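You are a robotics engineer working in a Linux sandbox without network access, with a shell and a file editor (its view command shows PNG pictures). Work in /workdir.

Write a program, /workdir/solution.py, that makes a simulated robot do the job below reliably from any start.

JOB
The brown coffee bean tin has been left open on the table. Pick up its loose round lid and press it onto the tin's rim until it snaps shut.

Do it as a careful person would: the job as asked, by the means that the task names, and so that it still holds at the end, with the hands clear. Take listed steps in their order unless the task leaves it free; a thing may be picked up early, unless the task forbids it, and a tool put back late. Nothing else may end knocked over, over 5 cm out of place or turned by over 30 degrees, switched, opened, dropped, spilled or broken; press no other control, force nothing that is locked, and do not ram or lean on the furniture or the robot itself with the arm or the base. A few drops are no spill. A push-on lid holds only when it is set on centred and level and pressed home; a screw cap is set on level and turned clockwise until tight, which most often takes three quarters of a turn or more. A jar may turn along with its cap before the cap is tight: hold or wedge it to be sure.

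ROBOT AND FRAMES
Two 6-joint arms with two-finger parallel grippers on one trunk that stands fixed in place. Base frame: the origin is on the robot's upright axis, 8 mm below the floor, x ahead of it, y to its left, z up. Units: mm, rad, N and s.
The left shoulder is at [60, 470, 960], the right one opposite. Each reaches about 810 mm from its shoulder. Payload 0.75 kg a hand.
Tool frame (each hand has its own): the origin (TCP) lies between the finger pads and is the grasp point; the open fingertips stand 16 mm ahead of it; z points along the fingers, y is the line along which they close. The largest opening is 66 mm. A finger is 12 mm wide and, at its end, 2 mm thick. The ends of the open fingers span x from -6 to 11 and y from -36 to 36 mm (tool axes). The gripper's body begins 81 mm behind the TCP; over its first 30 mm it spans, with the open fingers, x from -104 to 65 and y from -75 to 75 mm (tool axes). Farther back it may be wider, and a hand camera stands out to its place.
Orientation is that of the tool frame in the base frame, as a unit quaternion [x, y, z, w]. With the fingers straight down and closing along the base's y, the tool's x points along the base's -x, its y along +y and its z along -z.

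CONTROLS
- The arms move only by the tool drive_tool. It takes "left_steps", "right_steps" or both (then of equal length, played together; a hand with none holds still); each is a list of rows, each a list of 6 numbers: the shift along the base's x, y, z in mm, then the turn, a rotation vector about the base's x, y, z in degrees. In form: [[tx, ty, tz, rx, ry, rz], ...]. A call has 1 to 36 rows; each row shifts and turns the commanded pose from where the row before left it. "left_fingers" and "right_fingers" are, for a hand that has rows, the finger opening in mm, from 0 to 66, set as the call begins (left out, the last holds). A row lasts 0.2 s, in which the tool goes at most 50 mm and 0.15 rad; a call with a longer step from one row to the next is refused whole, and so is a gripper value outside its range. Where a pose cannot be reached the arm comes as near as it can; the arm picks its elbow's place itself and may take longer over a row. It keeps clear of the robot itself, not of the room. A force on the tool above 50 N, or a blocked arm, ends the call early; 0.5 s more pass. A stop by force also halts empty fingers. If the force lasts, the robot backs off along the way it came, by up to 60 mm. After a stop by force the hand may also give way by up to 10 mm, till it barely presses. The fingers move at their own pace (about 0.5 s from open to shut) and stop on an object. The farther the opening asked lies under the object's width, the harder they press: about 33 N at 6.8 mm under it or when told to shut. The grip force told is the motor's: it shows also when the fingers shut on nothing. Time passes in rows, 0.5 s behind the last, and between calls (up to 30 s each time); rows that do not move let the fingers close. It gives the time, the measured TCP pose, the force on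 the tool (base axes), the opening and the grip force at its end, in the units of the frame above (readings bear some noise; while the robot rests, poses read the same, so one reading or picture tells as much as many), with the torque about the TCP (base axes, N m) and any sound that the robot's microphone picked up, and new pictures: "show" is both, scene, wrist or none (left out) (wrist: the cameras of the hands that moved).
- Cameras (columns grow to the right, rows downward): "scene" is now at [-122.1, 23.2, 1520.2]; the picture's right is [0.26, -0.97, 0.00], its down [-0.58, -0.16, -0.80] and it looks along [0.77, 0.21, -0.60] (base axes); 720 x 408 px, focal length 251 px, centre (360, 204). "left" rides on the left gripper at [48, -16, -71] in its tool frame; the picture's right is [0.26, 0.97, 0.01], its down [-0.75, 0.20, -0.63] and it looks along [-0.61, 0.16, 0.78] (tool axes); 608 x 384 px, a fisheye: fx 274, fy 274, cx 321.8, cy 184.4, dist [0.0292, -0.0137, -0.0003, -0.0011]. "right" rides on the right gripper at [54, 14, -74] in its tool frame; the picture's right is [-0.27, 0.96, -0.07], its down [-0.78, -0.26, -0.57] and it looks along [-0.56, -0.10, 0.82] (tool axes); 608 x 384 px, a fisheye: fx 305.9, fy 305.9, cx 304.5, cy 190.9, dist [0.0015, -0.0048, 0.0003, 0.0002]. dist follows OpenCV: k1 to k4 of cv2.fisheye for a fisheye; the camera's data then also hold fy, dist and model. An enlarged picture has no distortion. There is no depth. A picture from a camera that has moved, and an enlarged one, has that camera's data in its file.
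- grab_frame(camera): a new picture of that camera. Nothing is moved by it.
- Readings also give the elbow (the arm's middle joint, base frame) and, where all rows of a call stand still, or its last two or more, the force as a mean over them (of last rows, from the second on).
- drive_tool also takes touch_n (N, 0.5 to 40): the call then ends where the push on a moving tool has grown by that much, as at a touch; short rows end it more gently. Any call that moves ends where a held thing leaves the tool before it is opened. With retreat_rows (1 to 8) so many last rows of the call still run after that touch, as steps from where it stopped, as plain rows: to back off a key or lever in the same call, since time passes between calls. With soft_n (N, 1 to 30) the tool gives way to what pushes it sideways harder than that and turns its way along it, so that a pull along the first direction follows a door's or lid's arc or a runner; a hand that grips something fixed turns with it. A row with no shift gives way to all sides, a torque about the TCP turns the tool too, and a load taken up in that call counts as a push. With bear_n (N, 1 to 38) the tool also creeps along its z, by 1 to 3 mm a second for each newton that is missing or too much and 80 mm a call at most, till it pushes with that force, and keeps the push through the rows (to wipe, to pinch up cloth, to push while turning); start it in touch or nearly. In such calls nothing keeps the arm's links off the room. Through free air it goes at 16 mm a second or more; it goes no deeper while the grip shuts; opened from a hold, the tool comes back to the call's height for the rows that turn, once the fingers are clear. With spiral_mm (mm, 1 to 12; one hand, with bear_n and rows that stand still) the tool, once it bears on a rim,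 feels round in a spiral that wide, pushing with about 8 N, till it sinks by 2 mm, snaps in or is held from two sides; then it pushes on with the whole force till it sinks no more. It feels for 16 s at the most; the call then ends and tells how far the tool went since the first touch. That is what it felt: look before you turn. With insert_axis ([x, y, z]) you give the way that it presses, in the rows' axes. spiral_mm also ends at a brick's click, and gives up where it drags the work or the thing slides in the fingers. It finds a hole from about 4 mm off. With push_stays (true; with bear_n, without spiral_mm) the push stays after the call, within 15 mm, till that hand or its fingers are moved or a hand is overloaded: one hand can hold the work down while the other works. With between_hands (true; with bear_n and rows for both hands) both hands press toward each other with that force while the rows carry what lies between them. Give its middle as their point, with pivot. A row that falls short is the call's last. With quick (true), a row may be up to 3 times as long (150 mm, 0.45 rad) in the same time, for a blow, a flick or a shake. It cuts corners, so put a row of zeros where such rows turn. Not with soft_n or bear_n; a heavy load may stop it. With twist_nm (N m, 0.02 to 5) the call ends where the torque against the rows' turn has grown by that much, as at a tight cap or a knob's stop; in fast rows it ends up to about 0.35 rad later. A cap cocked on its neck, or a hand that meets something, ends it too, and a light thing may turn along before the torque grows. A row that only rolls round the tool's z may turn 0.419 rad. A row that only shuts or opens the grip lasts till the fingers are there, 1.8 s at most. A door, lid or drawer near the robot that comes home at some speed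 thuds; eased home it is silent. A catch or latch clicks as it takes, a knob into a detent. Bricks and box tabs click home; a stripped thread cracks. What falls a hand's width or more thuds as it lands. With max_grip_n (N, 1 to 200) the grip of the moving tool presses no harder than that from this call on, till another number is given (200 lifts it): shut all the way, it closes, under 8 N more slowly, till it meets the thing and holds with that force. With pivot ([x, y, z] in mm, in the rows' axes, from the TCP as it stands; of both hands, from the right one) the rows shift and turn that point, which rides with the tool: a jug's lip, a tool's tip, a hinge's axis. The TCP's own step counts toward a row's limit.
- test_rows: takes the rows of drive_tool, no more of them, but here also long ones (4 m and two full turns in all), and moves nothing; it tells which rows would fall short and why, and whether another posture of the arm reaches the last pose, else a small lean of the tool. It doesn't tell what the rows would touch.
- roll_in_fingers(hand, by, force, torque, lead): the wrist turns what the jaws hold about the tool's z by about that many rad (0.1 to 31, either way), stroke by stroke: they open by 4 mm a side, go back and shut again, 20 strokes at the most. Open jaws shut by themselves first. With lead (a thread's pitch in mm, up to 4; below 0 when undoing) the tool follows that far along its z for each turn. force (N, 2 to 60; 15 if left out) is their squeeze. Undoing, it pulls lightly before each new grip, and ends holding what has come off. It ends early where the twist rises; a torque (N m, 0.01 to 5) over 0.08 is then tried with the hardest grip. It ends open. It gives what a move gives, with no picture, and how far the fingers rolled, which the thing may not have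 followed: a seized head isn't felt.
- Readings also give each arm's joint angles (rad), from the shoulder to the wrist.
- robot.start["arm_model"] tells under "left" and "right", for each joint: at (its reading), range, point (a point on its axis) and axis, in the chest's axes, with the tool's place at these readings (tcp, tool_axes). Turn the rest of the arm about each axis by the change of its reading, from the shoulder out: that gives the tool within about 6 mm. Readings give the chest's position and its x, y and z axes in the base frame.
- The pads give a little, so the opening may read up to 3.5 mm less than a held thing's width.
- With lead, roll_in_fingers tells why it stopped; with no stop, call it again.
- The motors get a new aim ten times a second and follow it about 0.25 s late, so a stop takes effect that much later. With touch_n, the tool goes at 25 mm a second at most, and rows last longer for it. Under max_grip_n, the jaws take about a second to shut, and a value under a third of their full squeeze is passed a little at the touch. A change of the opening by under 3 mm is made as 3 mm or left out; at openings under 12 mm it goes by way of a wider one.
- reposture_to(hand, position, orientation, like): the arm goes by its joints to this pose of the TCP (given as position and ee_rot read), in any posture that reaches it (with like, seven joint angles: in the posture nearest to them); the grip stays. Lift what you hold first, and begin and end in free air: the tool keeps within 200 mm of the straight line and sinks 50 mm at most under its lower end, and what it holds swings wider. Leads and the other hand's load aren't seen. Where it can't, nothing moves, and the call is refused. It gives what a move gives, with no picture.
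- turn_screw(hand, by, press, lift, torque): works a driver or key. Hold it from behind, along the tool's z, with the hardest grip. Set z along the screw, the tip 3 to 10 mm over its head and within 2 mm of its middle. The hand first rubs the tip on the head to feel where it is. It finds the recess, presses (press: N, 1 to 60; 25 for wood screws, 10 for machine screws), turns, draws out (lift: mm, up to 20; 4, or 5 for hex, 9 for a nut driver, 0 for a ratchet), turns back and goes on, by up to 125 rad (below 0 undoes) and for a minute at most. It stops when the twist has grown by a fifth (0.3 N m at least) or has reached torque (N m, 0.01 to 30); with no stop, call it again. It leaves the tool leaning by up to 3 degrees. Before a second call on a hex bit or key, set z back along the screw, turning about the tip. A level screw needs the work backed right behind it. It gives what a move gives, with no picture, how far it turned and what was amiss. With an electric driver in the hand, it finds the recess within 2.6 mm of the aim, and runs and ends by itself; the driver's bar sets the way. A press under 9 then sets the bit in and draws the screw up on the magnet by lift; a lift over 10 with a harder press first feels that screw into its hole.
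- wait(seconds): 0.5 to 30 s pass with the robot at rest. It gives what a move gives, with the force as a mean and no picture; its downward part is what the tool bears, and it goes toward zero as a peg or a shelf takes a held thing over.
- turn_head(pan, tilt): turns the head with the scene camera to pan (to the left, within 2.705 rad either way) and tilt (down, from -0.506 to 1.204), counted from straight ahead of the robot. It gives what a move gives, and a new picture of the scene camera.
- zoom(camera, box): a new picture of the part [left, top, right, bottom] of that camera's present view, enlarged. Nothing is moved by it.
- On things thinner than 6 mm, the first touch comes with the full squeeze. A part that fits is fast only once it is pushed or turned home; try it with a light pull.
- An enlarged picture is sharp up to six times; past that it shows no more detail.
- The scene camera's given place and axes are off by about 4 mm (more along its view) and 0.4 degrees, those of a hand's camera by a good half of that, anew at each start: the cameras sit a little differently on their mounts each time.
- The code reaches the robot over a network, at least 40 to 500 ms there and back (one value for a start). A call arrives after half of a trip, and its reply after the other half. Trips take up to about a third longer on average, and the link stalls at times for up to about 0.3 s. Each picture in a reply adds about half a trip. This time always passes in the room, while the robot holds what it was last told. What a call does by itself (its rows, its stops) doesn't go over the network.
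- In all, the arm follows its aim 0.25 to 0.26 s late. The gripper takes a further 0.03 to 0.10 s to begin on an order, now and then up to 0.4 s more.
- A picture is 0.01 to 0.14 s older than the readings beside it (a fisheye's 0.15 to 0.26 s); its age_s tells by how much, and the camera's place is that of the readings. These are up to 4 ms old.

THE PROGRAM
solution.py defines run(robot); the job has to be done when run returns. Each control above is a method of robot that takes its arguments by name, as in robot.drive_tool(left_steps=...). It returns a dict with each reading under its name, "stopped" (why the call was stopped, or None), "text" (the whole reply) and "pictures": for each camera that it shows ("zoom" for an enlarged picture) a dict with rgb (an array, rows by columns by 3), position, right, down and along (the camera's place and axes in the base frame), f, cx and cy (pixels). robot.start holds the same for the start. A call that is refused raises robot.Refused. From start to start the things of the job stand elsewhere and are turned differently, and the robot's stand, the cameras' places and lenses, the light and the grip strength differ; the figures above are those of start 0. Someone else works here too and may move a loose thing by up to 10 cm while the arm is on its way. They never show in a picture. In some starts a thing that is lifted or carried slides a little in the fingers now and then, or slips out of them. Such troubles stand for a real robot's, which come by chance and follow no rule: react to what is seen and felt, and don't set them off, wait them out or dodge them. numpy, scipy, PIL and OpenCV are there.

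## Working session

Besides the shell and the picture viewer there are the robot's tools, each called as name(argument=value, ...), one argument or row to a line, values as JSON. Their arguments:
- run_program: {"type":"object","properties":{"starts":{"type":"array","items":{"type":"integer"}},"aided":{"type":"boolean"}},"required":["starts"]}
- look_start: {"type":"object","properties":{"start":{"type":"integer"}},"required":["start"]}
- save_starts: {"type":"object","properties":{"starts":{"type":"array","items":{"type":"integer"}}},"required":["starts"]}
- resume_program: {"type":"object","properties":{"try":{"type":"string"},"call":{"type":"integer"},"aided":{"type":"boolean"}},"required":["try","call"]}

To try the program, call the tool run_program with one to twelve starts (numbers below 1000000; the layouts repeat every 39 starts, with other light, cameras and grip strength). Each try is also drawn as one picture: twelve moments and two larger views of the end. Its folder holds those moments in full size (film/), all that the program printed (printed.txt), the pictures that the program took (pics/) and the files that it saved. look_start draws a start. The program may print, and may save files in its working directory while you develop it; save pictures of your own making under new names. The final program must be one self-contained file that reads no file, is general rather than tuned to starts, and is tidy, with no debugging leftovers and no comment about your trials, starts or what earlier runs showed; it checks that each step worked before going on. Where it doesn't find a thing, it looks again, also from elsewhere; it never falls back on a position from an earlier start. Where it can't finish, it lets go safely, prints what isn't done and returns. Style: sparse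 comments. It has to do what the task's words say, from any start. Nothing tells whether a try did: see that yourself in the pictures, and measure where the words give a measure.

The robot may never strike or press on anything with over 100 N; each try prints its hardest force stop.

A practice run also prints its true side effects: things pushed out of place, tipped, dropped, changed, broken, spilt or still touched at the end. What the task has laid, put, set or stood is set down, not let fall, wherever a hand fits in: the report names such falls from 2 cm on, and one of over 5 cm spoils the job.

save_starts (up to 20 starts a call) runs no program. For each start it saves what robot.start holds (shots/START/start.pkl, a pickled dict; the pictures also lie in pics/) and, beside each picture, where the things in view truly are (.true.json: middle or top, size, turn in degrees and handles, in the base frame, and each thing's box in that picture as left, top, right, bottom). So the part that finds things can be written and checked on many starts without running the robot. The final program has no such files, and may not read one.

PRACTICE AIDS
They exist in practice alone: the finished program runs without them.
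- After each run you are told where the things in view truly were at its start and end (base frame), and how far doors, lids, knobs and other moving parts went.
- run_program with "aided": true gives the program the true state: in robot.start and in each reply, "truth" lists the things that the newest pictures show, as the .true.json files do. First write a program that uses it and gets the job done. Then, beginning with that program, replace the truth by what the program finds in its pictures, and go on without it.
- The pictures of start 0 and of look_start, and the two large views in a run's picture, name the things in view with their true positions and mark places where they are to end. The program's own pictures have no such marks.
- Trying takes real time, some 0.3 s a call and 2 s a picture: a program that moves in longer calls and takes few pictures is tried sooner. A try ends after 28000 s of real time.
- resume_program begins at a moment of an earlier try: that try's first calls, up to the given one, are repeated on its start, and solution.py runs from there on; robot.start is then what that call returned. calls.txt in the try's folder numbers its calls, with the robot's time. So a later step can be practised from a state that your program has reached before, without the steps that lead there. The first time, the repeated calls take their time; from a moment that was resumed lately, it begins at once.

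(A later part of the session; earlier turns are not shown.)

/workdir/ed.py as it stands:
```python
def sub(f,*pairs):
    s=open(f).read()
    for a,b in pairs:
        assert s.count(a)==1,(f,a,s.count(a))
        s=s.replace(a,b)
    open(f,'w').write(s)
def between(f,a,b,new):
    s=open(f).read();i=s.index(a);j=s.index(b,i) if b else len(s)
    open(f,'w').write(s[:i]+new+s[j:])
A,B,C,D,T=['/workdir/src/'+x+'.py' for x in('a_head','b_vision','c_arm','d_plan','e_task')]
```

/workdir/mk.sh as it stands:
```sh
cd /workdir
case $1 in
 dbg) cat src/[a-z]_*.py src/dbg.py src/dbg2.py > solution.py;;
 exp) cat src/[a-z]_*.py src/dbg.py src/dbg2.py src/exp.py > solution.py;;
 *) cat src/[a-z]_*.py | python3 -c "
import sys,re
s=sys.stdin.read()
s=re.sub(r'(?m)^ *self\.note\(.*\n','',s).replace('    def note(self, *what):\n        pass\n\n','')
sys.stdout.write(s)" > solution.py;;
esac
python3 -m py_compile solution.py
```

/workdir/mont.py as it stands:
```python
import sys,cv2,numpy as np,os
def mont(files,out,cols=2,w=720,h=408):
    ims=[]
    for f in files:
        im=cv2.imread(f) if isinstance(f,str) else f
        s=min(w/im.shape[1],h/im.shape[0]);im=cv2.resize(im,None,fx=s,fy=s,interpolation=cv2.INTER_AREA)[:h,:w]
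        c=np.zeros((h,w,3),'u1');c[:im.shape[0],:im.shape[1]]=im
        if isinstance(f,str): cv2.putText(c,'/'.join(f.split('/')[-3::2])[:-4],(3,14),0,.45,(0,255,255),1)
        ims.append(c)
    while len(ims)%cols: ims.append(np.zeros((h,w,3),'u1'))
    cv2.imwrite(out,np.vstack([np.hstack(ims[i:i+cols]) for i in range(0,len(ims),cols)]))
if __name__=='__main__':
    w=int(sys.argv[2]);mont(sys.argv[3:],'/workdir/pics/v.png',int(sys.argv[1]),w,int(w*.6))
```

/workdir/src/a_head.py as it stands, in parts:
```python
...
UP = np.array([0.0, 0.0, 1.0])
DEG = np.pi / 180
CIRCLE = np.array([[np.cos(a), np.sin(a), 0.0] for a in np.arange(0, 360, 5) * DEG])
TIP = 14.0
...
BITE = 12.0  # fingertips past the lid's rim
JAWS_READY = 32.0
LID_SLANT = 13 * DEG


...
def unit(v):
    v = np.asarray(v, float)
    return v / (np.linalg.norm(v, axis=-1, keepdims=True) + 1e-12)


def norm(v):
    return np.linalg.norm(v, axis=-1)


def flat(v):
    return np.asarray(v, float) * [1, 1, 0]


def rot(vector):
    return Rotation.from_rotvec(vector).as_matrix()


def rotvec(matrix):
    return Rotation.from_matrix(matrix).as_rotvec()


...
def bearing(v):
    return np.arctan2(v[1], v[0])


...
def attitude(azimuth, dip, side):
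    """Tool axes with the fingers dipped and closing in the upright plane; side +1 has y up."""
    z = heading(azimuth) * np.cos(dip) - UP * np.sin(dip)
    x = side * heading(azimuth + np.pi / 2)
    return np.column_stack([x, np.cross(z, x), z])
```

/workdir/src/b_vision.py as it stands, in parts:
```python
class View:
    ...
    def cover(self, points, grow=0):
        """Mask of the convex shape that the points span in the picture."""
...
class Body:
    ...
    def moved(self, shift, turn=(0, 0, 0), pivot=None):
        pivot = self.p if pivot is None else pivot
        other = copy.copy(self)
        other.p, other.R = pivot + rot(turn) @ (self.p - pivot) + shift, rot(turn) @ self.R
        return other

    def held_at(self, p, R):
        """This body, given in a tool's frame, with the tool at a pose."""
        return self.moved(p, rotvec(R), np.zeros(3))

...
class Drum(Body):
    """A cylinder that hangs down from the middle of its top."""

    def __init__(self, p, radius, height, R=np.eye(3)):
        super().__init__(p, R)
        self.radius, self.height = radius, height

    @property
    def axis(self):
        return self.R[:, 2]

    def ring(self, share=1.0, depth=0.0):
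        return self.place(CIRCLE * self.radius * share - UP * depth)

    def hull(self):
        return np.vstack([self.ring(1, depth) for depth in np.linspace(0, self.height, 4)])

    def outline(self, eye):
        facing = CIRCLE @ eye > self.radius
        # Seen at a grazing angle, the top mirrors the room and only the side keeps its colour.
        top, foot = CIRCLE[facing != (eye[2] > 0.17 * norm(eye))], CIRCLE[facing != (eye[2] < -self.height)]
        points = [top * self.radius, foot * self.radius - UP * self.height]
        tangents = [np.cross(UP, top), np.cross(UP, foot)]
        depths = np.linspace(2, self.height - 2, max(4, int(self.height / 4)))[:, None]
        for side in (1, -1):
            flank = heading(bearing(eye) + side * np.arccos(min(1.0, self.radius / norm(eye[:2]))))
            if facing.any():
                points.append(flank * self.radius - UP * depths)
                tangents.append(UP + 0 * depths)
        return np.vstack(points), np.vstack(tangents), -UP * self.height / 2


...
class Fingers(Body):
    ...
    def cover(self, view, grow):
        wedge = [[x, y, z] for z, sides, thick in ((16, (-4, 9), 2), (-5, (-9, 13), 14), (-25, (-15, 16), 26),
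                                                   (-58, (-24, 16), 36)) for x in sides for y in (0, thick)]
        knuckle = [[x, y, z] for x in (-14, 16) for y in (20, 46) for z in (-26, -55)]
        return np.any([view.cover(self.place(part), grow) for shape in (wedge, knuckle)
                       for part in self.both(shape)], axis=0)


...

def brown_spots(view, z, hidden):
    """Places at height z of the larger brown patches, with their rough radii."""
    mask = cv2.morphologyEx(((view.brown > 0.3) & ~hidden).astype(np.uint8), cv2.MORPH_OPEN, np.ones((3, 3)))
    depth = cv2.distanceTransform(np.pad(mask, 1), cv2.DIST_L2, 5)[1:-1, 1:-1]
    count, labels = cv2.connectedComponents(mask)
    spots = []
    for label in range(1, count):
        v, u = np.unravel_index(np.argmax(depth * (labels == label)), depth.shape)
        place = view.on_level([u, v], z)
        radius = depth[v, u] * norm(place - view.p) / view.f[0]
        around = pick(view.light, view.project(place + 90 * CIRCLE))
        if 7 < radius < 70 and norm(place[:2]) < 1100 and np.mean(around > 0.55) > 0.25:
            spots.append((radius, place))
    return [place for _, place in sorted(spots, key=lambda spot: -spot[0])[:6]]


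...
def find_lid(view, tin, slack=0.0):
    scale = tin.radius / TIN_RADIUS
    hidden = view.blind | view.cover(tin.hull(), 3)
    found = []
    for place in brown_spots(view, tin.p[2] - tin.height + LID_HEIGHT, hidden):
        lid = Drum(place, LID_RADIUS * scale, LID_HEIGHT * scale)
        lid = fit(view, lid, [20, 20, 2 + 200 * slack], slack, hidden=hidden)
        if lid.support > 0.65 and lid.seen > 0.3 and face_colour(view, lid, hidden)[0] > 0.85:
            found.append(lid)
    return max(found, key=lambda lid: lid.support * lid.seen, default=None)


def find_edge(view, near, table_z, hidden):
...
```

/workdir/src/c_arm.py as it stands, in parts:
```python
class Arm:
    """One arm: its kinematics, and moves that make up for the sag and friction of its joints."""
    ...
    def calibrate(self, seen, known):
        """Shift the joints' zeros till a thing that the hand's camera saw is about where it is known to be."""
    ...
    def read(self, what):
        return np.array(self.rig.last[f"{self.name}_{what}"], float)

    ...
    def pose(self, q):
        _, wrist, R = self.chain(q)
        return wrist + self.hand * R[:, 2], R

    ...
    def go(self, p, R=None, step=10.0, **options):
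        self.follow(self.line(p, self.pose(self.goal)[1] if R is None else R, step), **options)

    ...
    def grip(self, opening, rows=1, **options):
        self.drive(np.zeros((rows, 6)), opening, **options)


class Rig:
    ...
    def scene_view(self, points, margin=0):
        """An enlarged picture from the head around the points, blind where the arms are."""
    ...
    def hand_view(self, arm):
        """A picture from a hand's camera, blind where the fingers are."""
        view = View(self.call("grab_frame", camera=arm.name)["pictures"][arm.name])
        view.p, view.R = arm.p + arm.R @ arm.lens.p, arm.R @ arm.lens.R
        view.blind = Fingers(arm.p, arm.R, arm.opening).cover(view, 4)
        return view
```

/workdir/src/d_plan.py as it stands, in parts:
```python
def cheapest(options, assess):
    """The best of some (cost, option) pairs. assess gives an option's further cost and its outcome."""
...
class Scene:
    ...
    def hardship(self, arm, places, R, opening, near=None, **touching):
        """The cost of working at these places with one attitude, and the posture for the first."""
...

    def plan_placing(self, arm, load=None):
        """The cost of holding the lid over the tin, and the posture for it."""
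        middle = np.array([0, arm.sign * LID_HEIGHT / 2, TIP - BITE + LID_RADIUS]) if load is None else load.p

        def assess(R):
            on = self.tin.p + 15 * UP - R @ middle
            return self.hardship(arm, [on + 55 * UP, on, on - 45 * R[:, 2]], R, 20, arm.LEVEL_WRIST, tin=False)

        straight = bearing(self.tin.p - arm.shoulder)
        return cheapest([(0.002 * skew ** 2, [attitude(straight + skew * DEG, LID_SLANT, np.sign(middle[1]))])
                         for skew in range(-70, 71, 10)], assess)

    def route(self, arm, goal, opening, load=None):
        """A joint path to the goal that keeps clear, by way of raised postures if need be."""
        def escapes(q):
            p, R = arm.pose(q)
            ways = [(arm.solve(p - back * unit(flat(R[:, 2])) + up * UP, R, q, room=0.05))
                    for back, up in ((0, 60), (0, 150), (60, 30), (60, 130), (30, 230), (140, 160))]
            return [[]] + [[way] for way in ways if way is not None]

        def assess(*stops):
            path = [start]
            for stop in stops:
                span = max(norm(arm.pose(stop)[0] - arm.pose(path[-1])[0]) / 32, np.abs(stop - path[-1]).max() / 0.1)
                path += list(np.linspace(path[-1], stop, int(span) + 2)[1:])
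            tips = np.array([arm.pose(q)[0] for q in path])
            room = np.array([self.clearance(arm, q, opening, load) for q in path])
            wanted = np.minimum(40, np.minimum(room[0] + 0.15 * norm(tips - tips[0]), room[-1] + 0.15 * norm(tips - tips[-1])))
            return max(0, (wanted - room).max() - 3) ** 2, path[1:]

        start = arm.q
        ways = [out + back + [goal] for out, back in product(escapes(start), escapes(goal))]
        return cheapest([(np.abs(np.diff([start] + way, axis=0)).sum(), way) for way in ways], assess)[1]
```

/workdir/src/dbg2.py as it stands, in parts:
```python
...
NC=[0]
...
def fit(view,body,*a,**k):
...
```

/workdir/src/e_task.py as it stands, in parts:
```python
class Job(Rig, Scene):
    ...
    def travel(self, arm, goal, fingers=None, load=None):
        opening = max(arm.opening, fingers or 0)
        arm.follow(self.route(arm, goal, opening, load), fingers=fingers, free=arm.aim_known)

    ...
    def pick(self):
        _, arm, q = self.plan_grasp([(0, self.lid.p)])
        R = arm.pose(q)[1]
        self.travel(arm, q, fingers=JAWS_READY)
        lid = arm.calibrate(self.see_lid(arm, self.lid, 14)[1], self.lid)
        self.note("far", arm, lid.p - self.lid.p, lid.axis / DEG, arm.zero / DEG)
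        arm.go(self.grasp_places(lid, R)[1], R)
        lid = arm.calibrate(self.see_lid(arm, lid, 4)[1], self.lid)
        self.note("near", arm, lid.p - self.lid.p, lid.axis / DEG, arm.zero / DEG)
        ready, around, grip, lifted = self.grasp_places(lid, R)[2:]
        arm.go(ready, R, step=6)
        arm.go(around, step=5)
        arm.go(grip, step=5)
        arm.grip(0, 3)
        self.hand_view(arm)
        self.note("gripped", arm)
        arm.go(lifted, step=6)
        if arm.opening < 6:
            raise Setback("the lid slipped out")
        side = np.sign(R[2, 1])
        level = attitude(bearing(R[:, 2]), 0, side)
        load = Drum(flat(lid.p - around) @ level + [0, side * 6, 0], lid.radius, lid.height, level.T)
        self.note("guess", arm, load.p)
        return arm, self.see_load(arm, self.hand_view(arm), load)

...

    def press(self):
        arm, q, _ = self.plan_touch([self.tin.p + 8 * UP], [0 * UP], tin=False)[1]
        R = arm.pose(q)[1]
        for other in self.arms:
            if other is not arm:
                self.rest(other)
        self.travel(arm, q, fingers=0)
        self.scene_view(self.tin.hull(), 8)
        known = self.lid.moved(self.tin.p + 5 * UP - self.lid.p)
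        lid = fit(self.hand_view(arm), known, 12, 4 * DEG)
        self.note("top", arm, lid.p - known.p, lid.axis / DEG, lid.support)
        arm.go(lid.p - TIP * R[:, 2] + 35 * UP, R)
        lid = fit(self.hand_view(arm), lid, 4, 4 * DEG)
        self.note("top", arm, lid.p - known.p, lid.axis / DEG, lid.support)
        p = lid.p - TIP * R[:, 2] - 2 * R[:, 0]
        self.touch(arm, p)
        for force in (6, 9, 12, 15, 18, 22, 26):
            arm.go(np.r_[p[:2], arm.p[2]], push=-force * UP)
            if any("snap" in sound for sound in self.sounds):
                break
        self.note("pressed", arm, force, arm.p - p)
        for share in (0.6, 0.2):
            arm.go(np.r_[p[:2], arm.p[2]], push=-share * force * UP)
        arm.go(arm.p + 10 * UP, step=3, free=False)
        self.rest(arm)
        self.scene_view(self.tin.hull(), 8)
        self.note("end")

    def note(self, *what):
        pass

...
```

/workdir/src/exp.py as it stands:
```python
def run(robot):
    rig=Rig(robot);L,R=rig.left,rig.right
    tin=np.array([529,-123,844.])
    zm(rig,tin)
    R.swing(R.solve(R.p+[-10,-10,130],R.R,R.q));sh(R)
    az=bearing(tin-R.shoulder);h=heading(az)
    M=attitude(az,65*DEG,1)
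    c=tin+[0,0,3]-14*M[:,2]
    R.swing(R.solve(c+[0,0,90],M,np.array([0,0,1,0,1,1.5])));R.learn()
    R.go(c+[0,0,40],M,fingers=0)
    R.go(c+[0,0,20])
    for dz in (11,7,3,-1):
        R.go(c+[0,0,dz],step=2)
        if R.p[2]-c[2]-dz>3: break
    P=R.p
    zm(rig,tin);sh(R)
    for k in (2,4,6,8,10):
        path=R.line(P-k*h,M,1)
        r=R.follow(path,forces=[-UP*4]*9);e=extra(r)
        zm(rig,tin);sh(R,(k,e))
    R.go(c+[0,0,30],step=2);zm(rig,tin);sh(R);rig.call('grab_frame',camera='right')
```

View /workdir/pics/v.png

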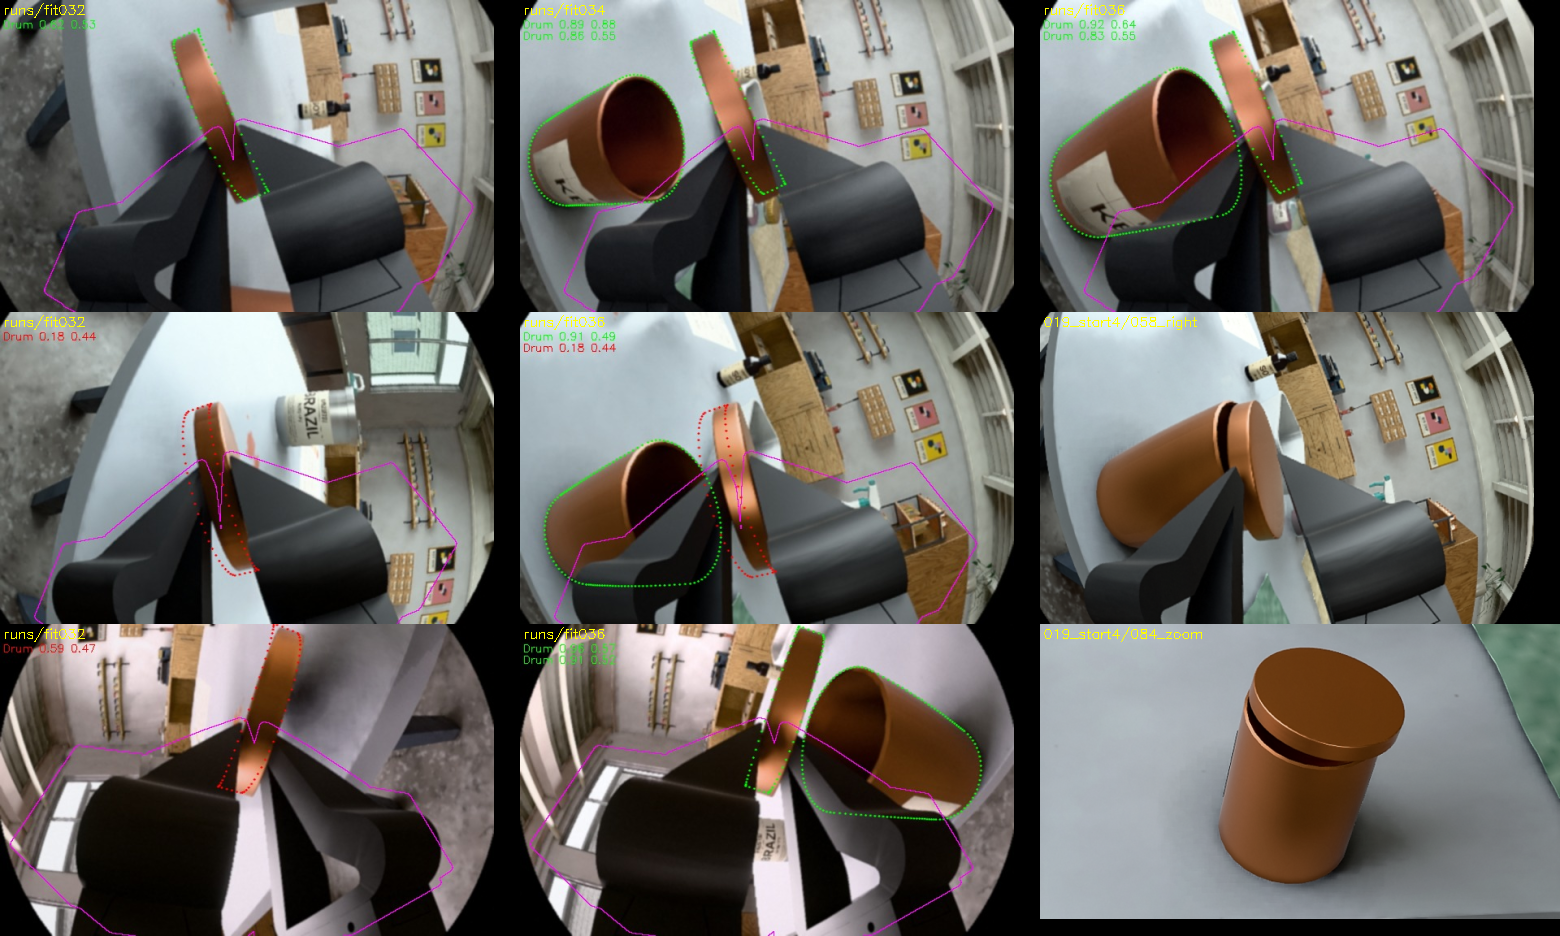

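```bash
cd /workdir && cat > e1.py <<'E'
from ed import *
sub(B,("""        # Seen at a grazing angle, the top mirrors the room and only the side keeps its colour.
        top, foot = CIRCLE[facing != (eye[2] > 0.17 * norm(eye))], CIRCLE[facing != (eye[2] < -self.height)]
""","""        top, foot = CIRCLE[facing != (eye[2] > 0 and not self.glares)], CIRCLE[facing != (eye[2] < -self.height)]
"""),
('''    """A cylinder that hangs down from the middle of its top."""
''','''    """A cylinder that hangs down from the middle of its top."""

    glares = False  # seen at a grazing angle, the top may mirror the room and lose its colour
'''),
('''def brown_spots(''','''def fit_glossy(view, drum, shift, tilt, hidden=None):
    glaring = copy.copy(drum)
    glaring.glares = not drum.glares
    grazing = unit(view.p - drum.p) @ drum.axis < 0.25
    return max((fit(view, guess, shift, tilt, hidden=hidden) for guess in (drum, glaring) if grazing or not guess.glares),
               key=lambda found: found.support)


def brown_spots('''),
("hidden=hidden)\n\n\n\n\ndef find_other","hidden=hidden)\n\n\ndef find_other"))
sub(A,("LID_SLANT = 13 * DEG\n","LID_SLANT = 11 * DEG  # of a lid that lies off centre on the rim\n"))
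between(D,"    def plan_placing(","    def route(",'''    def plan_placing(self, arm):
        """The cost of laying the lid on the tin, and the posture to look from."""
        def assess(R):
            beside = self.tin.p - (self.tin.radius + 20) * unit(flat(R[:, 2]))
            places = [beside + 75 * UP, beside - 5 * UP, beside - 5 * UP - 40 * unit(flat(R[:, 2]))]
            return self.hardship(arm, places, R, 40, arm.LEVEL_WRIST, tin=False)

        straight = bearing(self.tin.p - arm.shoulder)
        return cheapest([(0.002 * skew ** 2 + 0.05 * dip ** 2, [attitude(straight + skew * DEG, dip * DEG, arm.sign)])
                         for skew, dip in product(range(-70, 71, 10), (3, 8, 13))], assess)

''')
between(T,"        self.note(\"guess\"","    def press(",'''        droop = side * np.clip(11 - arm.opening, 0, 3) * 4 * DEG
        load = load.moved(0, [droop, 0, 0], np.array([0, 0, TIP - BITE / 2]))
        self.note("guess", arm, load.p, load.axis / DEG)
        return arm, self.see_load(arm, self.hand_view(arm), load)

    def see_load(self, arm, view, load, hidden=None):
        lid = fit_glossy(view, load.held_at(arm.p, arm.R), [5, 5, 3], 3 * DEG, hidden)
        found = lid.moved(-arm.p, rotvec(arm.R.T), arm.p)
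        self.note("load", arm, found.p, found.axis / DEG, lid.support)
        return found if lid.support > 0.5 else load

    def lay_place(self, R, load, tin):
        """Where the tool holds the lid just over the rim, with the lower finger outside the tin."""
        lid = load.held_at(np.zeros(3), R)
        corners = np.array([[-5, 0, 16], [10, 0, 16]]) @ R.T
        inward = unit(flat(lid.p - corners.mean(0)))
        p = tin.p - flat(corners.mean(0))
        p = p - (tin.radius + 5 + np.ptp(corners @ inward) / 2) * inward
        skirt = p + lid.ring(1, lid.height) - tin.p
        return p + (3 - skirt[norm(flat(skirt)) > tin.radius - 4, 2].min()) * UP

    def place(self, arm, load):
        q = self.plan_placing(arm)[1]
        R = arm.pose(q)[1]
        self.travel(arm, q, load=load)
        tin = self.tin
        for shift, height in ((14, 18), (3, 0)):
            view = self.hand_view(arm)
            tin = fit(view, tin, shift, 3 * DEG, hidden=view.cover(load.held_at(arm.p, arm.R).hull(), 8))
            load = self.see_load(arm, view, load, view.cover(tin.hull(), 4))
            self.note("tin", arm, tin.p - self.tin.p, tin.axis / DEG, tin.support)
            tin = arm.calibrate(tin, self.tin)
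            arm.go(self.lay_place(R, load, tin) + height * UP, R, step=6)
        self.hand_view(arm)
        self.scene_view(self.tin.hull(), 16)
        offset = flat(load.held_at(arm.p, arm.R).p - tin.p)
        self.note("over", arm, offset)
        arm.grip(16)
        self.note("loose", arm)
        arm.go(np.r_[arm.p[:2], tin.p[2] + 2], step=3, fingers=44)
        self.hand_view(arm)
        self.note("open", arm)
        arm.shift(-30 * unit(flat(R[:, 2])), step=5)
        view = self.hand_view(arm)
        lid = Drum(tin.p + offset + 8 * UP, load.radius, load.height, rot(LID_SLANT * np.cross(UP, unit(offset))))
        tin = fit(view, tin, 3, 1 * DEG, hidden=view.cover(lid.hull(), 12))
        lid = fit_glossy(view, lid, [5, 5, 2], 3 * DEG, view.cover(tin.hull(), 4))
        offset = flat(lid.p - tin.p)
        self.note("back", arm, tin.p - self.tin.p, tin.support, lid.p - tin.p, lid.axis / DEG, lid.support)
        out = unit(offset)
        nose = R @ [2.5, 0, 10]
        arm.go(tin.p + offset + (lid.radius + 6 + 8) * out - 5 * UP - nose, R, fingers=0)
        self.note("ready", arm)
        for over in (0, 4, 8):
            arm.go(tin.p + (lid.radius + 6 - over) * out - 4.5 * UP - nose, R, step=2)
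            self.hand_view(arm)
            self.note("push", arm, over)
        arm.shift(25 * out, step=4)
        self.hand_view(arm)
        self.scene_view(self.tin.hull(), 16)
        self.note("off", arm)

''')
s=open('src/dbg2.py').read()
s+='''
FL=open('follow.txt','w')
_follow=Arm.follow
def follow(self,path,push=(0,0,0),free=True,**k):
    q0=self.q;b=self.bias.copy()
    _follow(self,path,push,free,**k)
    if free and not np.any(push):
        P=np.vstack([q0,path])
        print(NC[0],self.sign,*[ '%.2f'%(1e3*x) for x in np.r_[self.goal-self.zero,self.goal-q0,P[-1]-P[-2],self.goal-self.q,b[(self.lean>0).astype(int),range(6)],self.lean/1e3]],file=FL,flush=True)
Arm.follow=follow
'''
open('src/dbg2.py','w').write(s)
E
python3 e1.py && sh mk.sh dbg
```

```text
(no output)
```

run_program(
  starts=[0,4,15],
  aided=true,
)

```text
start 0: the program crashed; ended at 112 s after 65 calls; force stops 0; side effects: kenya tin/cap on the floor; the hand isn't clear of kenya tin; picture: runs/020_start0/film.png
truly, at the start (base frame, mm): kenya bean tin middle [528.0, -124.0, 786.0], turned -10.0 degrees; lid middle [517.0, 74.0, 734.0], turned -26.0 degrees; lid middle [656.0, 231.0, 841.0], turned -133.0 degrees; brazil bean tin middle [656.0, 231.0, 786.0], turned -133.0 degrees
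truly, at the end (base frame, mm): kenya bean tin middle [538.0, -116.0, 786.0], turned -12.0 degrees; table wiping cloth middle [674.0, -411.0, 728.0], its own corners [[540.0, -326.0, 729.0], [587.0, -539.0, 729.0], [802.0, -493.0, 729.0], [755.0, -280.0, 729.0]], 100% lying open; lid middle [656.0, 231.0, 841.0], turned -133.0 degrees; brazil bean tin middle [656.0, 231.0, 786.0], turned -133.0 degrees; lid middle [908.0, -260.0, 812.0], turned -134.0 degrees; onion jar middle [908.0, -260.0, 772.0], turned -134.0 degrees; cutlery tub middle [939.0, -80.0, 767.0], turned -64.0 degrees; curry spoon middle [972.0, -64.0, 735.0], turned 116.0 degrees
Traceback (most recent call last):
  File "solution.py", line 1033, in run
    Job(robot).run()
    ~~~~~~~~~~~~~~^^
  File "solution.py", line 1029, in run
    self.press()
    ~~~~~~~~~~^^
  File "solution.py", line 1007, in press
    self.touch(arm, p)
    ~~~~~~~~~~^^^^^^^^
  File "solution.py", line 877, in touch
    raise Setback("the fingers met nothing")
<run_path>.Setback: the fingers met nothing

start 4: the program ran to its end; ended at 123 s after 76 calls; force stops 0; side effects: none; picture: runs/020_start4/film.png
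truly, at the start (base frame, mm): kenya bean tin middle [442.0, -218.0, 777.0], turned 72.0 degrees; lid middle [433.0, -19.0, 725.0], turned -92.0 degrees; table wiping cloth middle [554.0, -503.0, 720.0], its own corners [[425.0, -410.0, 720.0], [458.0, -626.0, 720.0], [676.0, -593.0, 720.0], [643.0, -378.0, 720.0]], 100% lying open; lid middle [628.0, 216.0, 832.0], turned -69.0 degrees
truly, at the end (base frame, mm): kenya bean tin middle [450.0, -216.0, 777.0], turned 72.0 degrees; lid middle [450.0, -216.0, 832.0], turned -96.0 degrees; table wiping cloth middle [554.0, -503.0, 720.0], its own corners [[425.0, -410.0, 720.0], [458.0, -626.0, 720.0], [676.0, -593.0, 720.0], [643.0, -378.0, 720.0]], 100% lying open

start 15: the program crashed; ended at 21 s after 11 calls; force stops 0; side effects: none; picture: runs/020_start15/film.png
truly, at the start (base frame, mm): kenya bean tin middle [455.0, 48.0, 780.0], turned 138.0 degrees; lid middle [557.0, 87.0, 728.0], turned -167.0 degrees; table wiping cloth middle [252.0, -316.0, 722.0], its own corners [[239.0, -157.0, 723.0], [96.0, -322.0, 723.0], [262.0, -467.0, 723.0], [405.0, -302.0, 723.0]], 100% lying open
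truly, at the end (base frame, mm): kenya bean tin middle [455.0, 48.0, 780.0], turned 138.0 degrees; lid middle [557.0, 87.0, 728.0], turned -167.0 degrees; brazil bean tin middle [760.0, 155.0, 780.0], turned -92.0 degrees; lid middle [760.0, 155.0, 835.0], turned -92.0 degrees; lid middle [557.0, -489.0, 806.0], turned -105.0 degrees; table wiping cloth middle [252.0, -316.0, 722.0], its own corners [[239.0, -157.0, 723.0], [96.0, -322.0, 723.0], [262.0, -467.0, 723.0], [405.0, -302.0, 723.0]], 100% lying open; onion jar middle [557.0, -489.0, 766.0], turned -105.0 degrees; cutlery tub middle [691.0, -314.0, 761.0], turned -149.0 degrees; spray bottle trigger middle [700.0, -593.0, 947.0], turned to -0.0 degrees (shut 0.0, open 20.0); fork middle [697.0, -325.0, 728.0], turned -149.0 degrees
truly, parts that move: spray bottle trigger turns from 0 (shut) to 20 (open) degrees: -0 at the start, -0 to -0 on the way, -0 at the end
Traceback (most recent call last):
  File "solution.py", line 1033, in run
    Job(robot).run()
    ~~~~~~~~~~~~~~^^
  File "solution.py", line 1027, in run
    self.slide(self.plan_grasp(self.edge_spots())[0])
    ~~~~~~~~~~^^^^^^^^^^^^^^^^^^^^^^^^^^^^^^^^^^^^^^^
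  File "solution.py", line 887, in slide
    view, lid = self.see_lid(arm, lid, 4)
                ~~~~~~~~~~~~^^^^^^^^^^^^^
  File "solution.py", line 866, in see_lid
    raise Setback("the lid is not where it was")
<run_path>.Setback: the lid is not where it was
```

```bash
cd /workdir && for s in 0 4; do echo == $s; tail -n +8 runs/020_start$s/log.txt; done; cat runs/020_start15/log.txt; python3 mont.py 4 400 $(ls runs/020_start0/pics/*.png | tail -12) runs/020_start15/fit009.jpg runs/020_start15/fit011.jpg
```

```text
== 0
#30 gripped r p[449.5 27.1 761.0] err[2.4 0.2 4.4] F[  7  13 -12] w9.9 |  || lid[487, 50, 749]/20 tin[528, -124, 786]/0
#31 guess r p[468.4 39.6 785.6] err[-0.4 0.2 -1.1] F[-3 -3 -9] w8.8 | [2.0 -0.1 47.8] [0.0 56.6 8.8] || lid[500, 60, 765]/33 tin[528, -124, 786]/0
#32 load r p[468.4 39.6 785.6] err[-0.4 0.2 -1.1] F[-3 -3 -9] w8.8 | [1.7 -4.5 52.6] [2.1 56.1 11.3] 0.86 || lid[500, 60, 765]/33 tin[528, -124, 786]/0
#34 load r p[477.6 -158.5 917.0] err[0.4 -0.1 1.8] F[2 2 7] w8.8 | [1.5 -5.3 56.7] [2.8 56.0 11.7] 0.78 || lid[513, -132, 912]/15 tin[528, -124, 786]/0
#34 tin r p[477.6 -158.5 917.0] err[0.4 -0.1 1.8] F[2 2 7] w8.8 | [-1.5 -1.4 -4.4] [0.1 0.6 57.3] 0.90 || lid[513, -132, 912]/15 tin[528, -124, 786]/0
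#36 load r p[476.1 -161.9 887.5] err[-0.8 -1.5 -2.4] F[-7 -7  8] w8.8 | [1.6 -5.7 55.6] [2.0 56.0 12.0] 0.94 || lid[511, -136, 878]/17 tin[528, -124, 786]/0
#36 tin r p[476.1 -161.9 887.5] err[-0.8 -1.5 -2.4] F[-7 -7  8] w8.8 | [-0.2 -0.1 0.1] [0.4 -0.2 57.3] 0.92 || lid[511, -136, 878]/17 tin[528, -124, 786]/0
#39 over r p[475.4 -161.4 870.5] err[-1.7 -1.1 -2.1] F[-8 -6 10] w8.8 | [-8.3 -5.7 0.0] || lid[510, -136, 861]/17 tin[528, -124, 786]/0
#40 loose r p[475.7 -161.3 870.7] err[-1.4 -1.0 -1.9] F[-9 -8  7] w15.6 |  || lid[510, -137, 857]/18 tin[528, -124, 786]/0
#42 open r p[474.6 -161.7 841.5] err[-1.1 -0.4 -1.0] F[-7 -6 10] w43.9 |  || lid[507, -140, 845]/16 tin[528, -124, 786]/0
#44 back r p[452.5 -177.9 841.8] err[0.9 1.3 -0.7] F[  8   6 -14] w43.9 | [-0.8 1.4 -1.3] 0.95 [-20.3 -18.0 8.9] [-10.9 -13.2 54.7] 0.71 || lid[507, -140, 845]/16 tin[528, -124, 786]/0
#45 ready r p[454.2 -185.4 834.8] err[-0.6 0.0 0.3] F[-7 -4 11] w0.0 |  || lid[507, -140, 845]/16 tin[528, -124, 786]/0
#47 push r p[479.9 -162.4 835.2] err[-1.2 -0.2 0.2] F[-9 -8  9] w0.0 | 0 || lid[498, -151, 807]/86 tin[530, -122, 786]/0
#49 push r p[483.2 -160.0 836.0] err[-0.9 -0.5 1.0] F[-10  -7   9] w0.0 | 4 || lid[502, -149, 807]/86 tin[533, -120, 786]/0
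#51 push r p[487.1 -156.7 836.7] err[0.0 0.1 1.7] F[-10  -7   8] w0.0 | 8 || lid[506, -145, 807]/86 tin[538, -117, 786]/0
#52 ['heard: thud']
#54 off r p[469.0 -175.0 834.0] err[0.6 -1.6 -1.0] F[ 10   7 -15] w0.0 |  || lid[506, -145, 807]/86 tin[538, -116, 786]/0
#58 top r p[527.0 -123.1 950.4] err[3.0 0.4 3.6] F[-22 -17  -6] w0.0 | [19.8 7.0 -28.1] [-0.0 7.0 56.9] 0.84 || lid[506, -145, 807]/86 tin[538, -116, 786]/0
#60 top r p[545.6 -114.4 869.6] err[1.7 2.2 3.9] F[-18 -12   1] w0.0 | [17.0 3.6 -17.7] [1.1 1.2 57.3] 0.85 || lid[506, -145, 807]/86 tin[538, -116, 786]/0
== 4
#31 gripped r p[366.0 -9.7 756.1] err[0.8 0.5 4.5] F[  4   7 -10] w10.7 |  || lid[401, 6, 742]/23 tin[442, -218, 777]/0
#32 guess r p[388.3 1.0 782.1] err[1.0 -0.4 0.5] F[ -3  -3 -10] w10.7 | [-20.1 5.3 41.7] [0.0 57.3 1.2] || lid[422, 18, 766]/25 tin[442, -218, 777]/0
#33 load r p[388.3 1.0 782.1] err[1.0 -0.4 0.5] F[ -3  -3 -10] w10.7 | [-20.7 5.6 43.6] [-0.4 57.3 0.5] 1.00 || lid[422, 18, 766]/25 tin[442, -218, 777]/0
#35 load r p[412.2 -257.4 904.9] err[-0.7 0.2 -0.5] F[5 3 7] w10.7 | [-20.5 5.8 43.0] [-0.5 57.3 -0.1] 0.65 || lid[447, -233, 907]/4 tin[442, -218, 777]/0
#35 tin r p[412.2 -257.4 904.9] err[-0.7 0.2 -0.5] F[5 3 7] w10.7 | [-1.2 -14.0 -0.9] [-1.7 0.2 57.3] 0.96 || lid[447, -233, 907]/4 tin[442, -218, 777]/0
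#37 load r p[389.1 -239.4 861.6] err[0.6 -0.6 -0.4] F[6 1 6] w10.7 | [-20.3 6.0 42.3] [-0.3 57.3 -0.0] 0.61 || lid[426, -226, 865]/4 tin[442, -218, 777]/0
#37 tin r p[389.1 -239.4 861.6] err[0.6 -0.6 -0.4] F[6 1 6] w10.7 | [-5.6 -1.4 -1.8] [-0.7 -1.6 57.3] 0.98 || lid[426, -226, 865]/4 tin[442, -218, 777]/0
#40 over r p[388.8 -235.4 841.4] err[-1.1 -0.2 -0.5] F[-4  0 12] w10.7 | [-17.6 -4.0 0.0] || lid[423, -223, 846]/4 tin[442, -218, 777]/0
#41 loose r p[388.6 -235.4 841.4] err[-1.3 -0.2 -0.6] F[-3 -2 12] w15.9 |  || lid[423, -223, 843]/5 tin[442, -218, 777]/0
#43 open r p[387.9 -236.0 830.7] err[-0.8 -0.6 0.1] F[-4 -2 11] w43.7 |  || lid[422, -224, 837]/15 tin[442, -218, 777]/0
#45 back r p[371.3 -259.3 830.7] err[0.3 0.3 0.1] F[9 3 6] w43.7 | [-2.9 -0.5 -5.4] 0.98 [-19.1 -5.7 8.0] [-12.9 -5.1 55.6] 0.67 || lid[422, -224, 837]/15 tin[442, -218, 777]/0
#46 ready r p[365.9 -240.9 820.8] err[-0.6 -0.6 0.3] F[-2 -2 11] w0.0 |  || lid[422, -224, 837]/15 tin[442, -218, 777]/0
#48 push r p[393.8 -233.4 822.6] err[0.5 -1.1 1.6] F[ -8  -3 -10] w0.0 | 0 || lid[442, -218, 833]/0 tin[442, -218, 777]/0
#50 push r p[396.9 -230.0 820.4] err[-0.2 1.1 -0.6] F[-2 -3  4] w0.0 | 4 || lid[446, -216, 833]/0 tin[445, -217, 777]/0
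#52 push r p[399.4 -229.7 820.7] err[-1.5 0.3 -0.3] F[ -9  -1 -11] w0.0 | 8 || lid[448, -216, 834]/0 tin[447, -216, 777]/0
#55 off r p[377.4 -237.3 822.1] err[0.4 -0.1 1.2] F[8 2 5] w0.0 |  || lid[448, -216, 833]/0 tin[447, -216, 777]/0
#59 top r p[448.9 -208.9 942.4] err[2.6 0.6 5.6] F[-14  -9  -2] w0.0 | [3.7 -8.2 16.0] [0.2 1.5 57.3] 0.97 || lid[448, -216, 833]/0 tin[447, -216, 777]/0
#61 top r p[449.0 -216.9 902.3] err[-1.0 0.8 2.4] F[2 0 6] w0.0 | [4.5 -4.6 15.9] [-0.6 6.0 57.0] 0.75 || lid[448, -216, 833]/0 tin[447, -216, 777]/0
#71 ['heard: snap']
#71 pressed r p[450.1 -213.3 865.0] err[0.4 -0.9 -1.6] F[-11  -9  23] w0.0 | 22 [0.4 -0.9 0.3] || lid[450, -215, 832]/0 tin[450, -215, 777]/0
#76 end  || lid[450, -216, 832]/0 tin[450, -216, 777]/0
#9 high l p[586.7 92.8 836.8] err[-1.4 -1.4 0.2] F[-20  15   3] w0.0 | [-0.7 0.6 -0.5] [-0.4 0.4 57.3] [0.0 -0.2 -0.2 -0.3 -0.3 0.0] || lid[557, 87, 728]/0 tin[455, 48, 780]/0
```

View /workdir/pics/v.png

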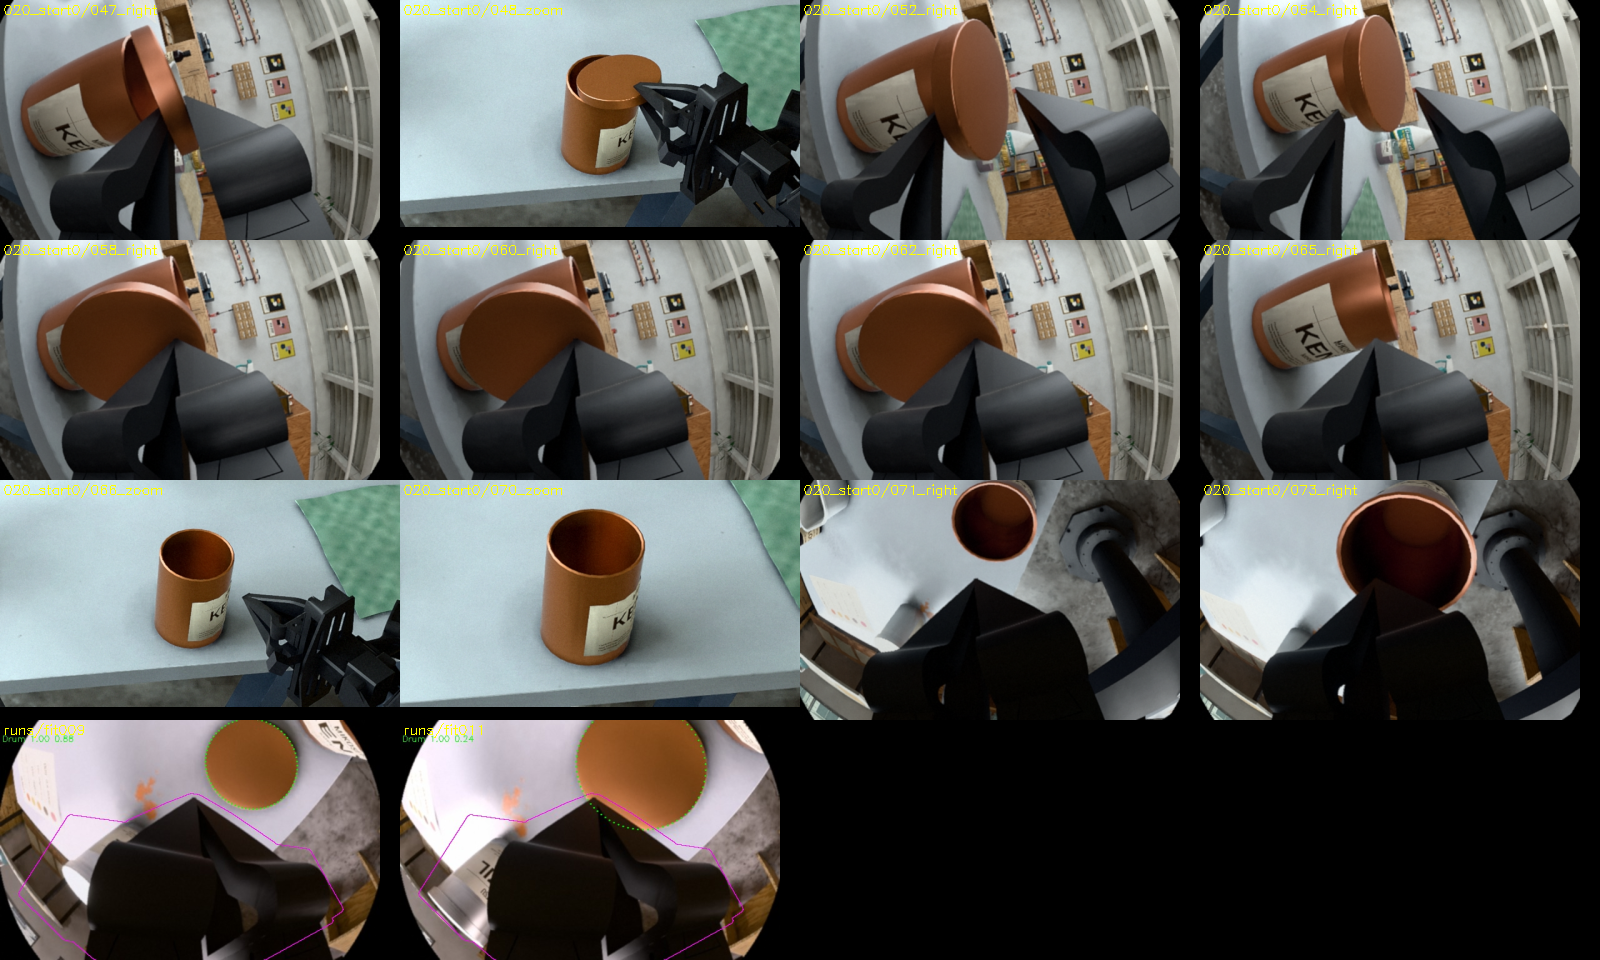

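```bash
cd /workdir && cat ld.py lay.py; python3 - <<'E'
import glob,json,collections,pickle
c=collections.Counter()
for f in glob.glob('shots/*/**/*scene.true.json',recursive=True):
    d=json.load(open(f))
    d=d if isinstance(d,list) else d.get('things',d)
    for x in d:
        if x['name'].startswith(('kenya','lid')): c[x['name'],tuple(x['size'])]+=1
print(c)
s=pickle.load(open('shots/0/start.pkl','rb'));print(s['arm_model']['right']['range'])
E
ls shots | tr '\n' ' '; tail -5 runs/020_start4/printed.txt
```

```text
import json,cv2,numpy as np,sys
sys.path.insert(0,'/workdir/src')
np.set_printoptions(precision=2,suppress=True,linewidth=200)
def data(f):
    d=json.load(open(f[:-4]+'.json'));d['rgb']=np.ascontiguousarray(cv2.imread(f)[...,::-1]);return d
import pickle
class Fake:
    def __init__(s,n=0): s.start=pickle.load(open(f'/workdir/shots/{n}/start.pkl','rb'))
import pickle,json,numpy as np
def truth(s):
    out={}
    for c in('scene','left','right'):
        t=json.load(open(f'shots/{s}/pics/000_{c}.true.json'))
        for x in t['things']:
            n=x['name']
            if n=='lid':
                if x['size'][0]<80: n='jarlid'
                elif x['centre'][2]>790: n='brazil bean tin'
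            out[n]=x
    return out
if __name__=='__main__':
  for s in range(39):
    o=truth(s)
    T=np.array(o['kenya bean tin']['centre']);L=np.array(o['lid']['centre'])
    B=np.array(o['brazil bean tin']['centre']) if 'brazil bean tin' in o else None
    d=T-L
    print(s,'tin',T,'lid',L,o['lid']['size'],o['lid']['tilt'],'d %.0f ang %.0f'%(np.hypot(*d[:2]),np.degrees(np.arctan2(d[1],d[0]))), 'brazil',None if B is None else (B[:2],round(np.hypot(*(B-L)[:2]))), 'reachL(tin) %.0f R(lid) %.0f L(lid) %.0f R(tin) %.0f'%(np.hypot(T[0]-60,T[1]-470),np.hypot(L[0]-60,L[1]+470),np.hypot(L[0]-60,L[1]-470),np.hypot(T[0]-60,T[1]+470)))
Counter({('lid', (91.0, 91.0, 12.0)): 87, ('kenya bean tin', (84.0, 84.0, 116.0)): 49, ('lid', (61.0, 61.0, 15.0)): 2})
[[-3.05433, 3.05433], [-1.81514, 1.22173], [0.0, 0.0], [0.03491, 3.10669], [-3.05433, 3.05433], [-1.8326, 2.19911], [-3.05433, 3.05433]]
0 1 10 1000 1001 11 117 12 123456 13 14 15 16 17 18 19 2 20 21 22 23 24 25 26 27 28 29 3 30 31 32 33 34 35 36 37 38 39 4 40 5 5002 6 7 77777 78 8 9 900001 
```

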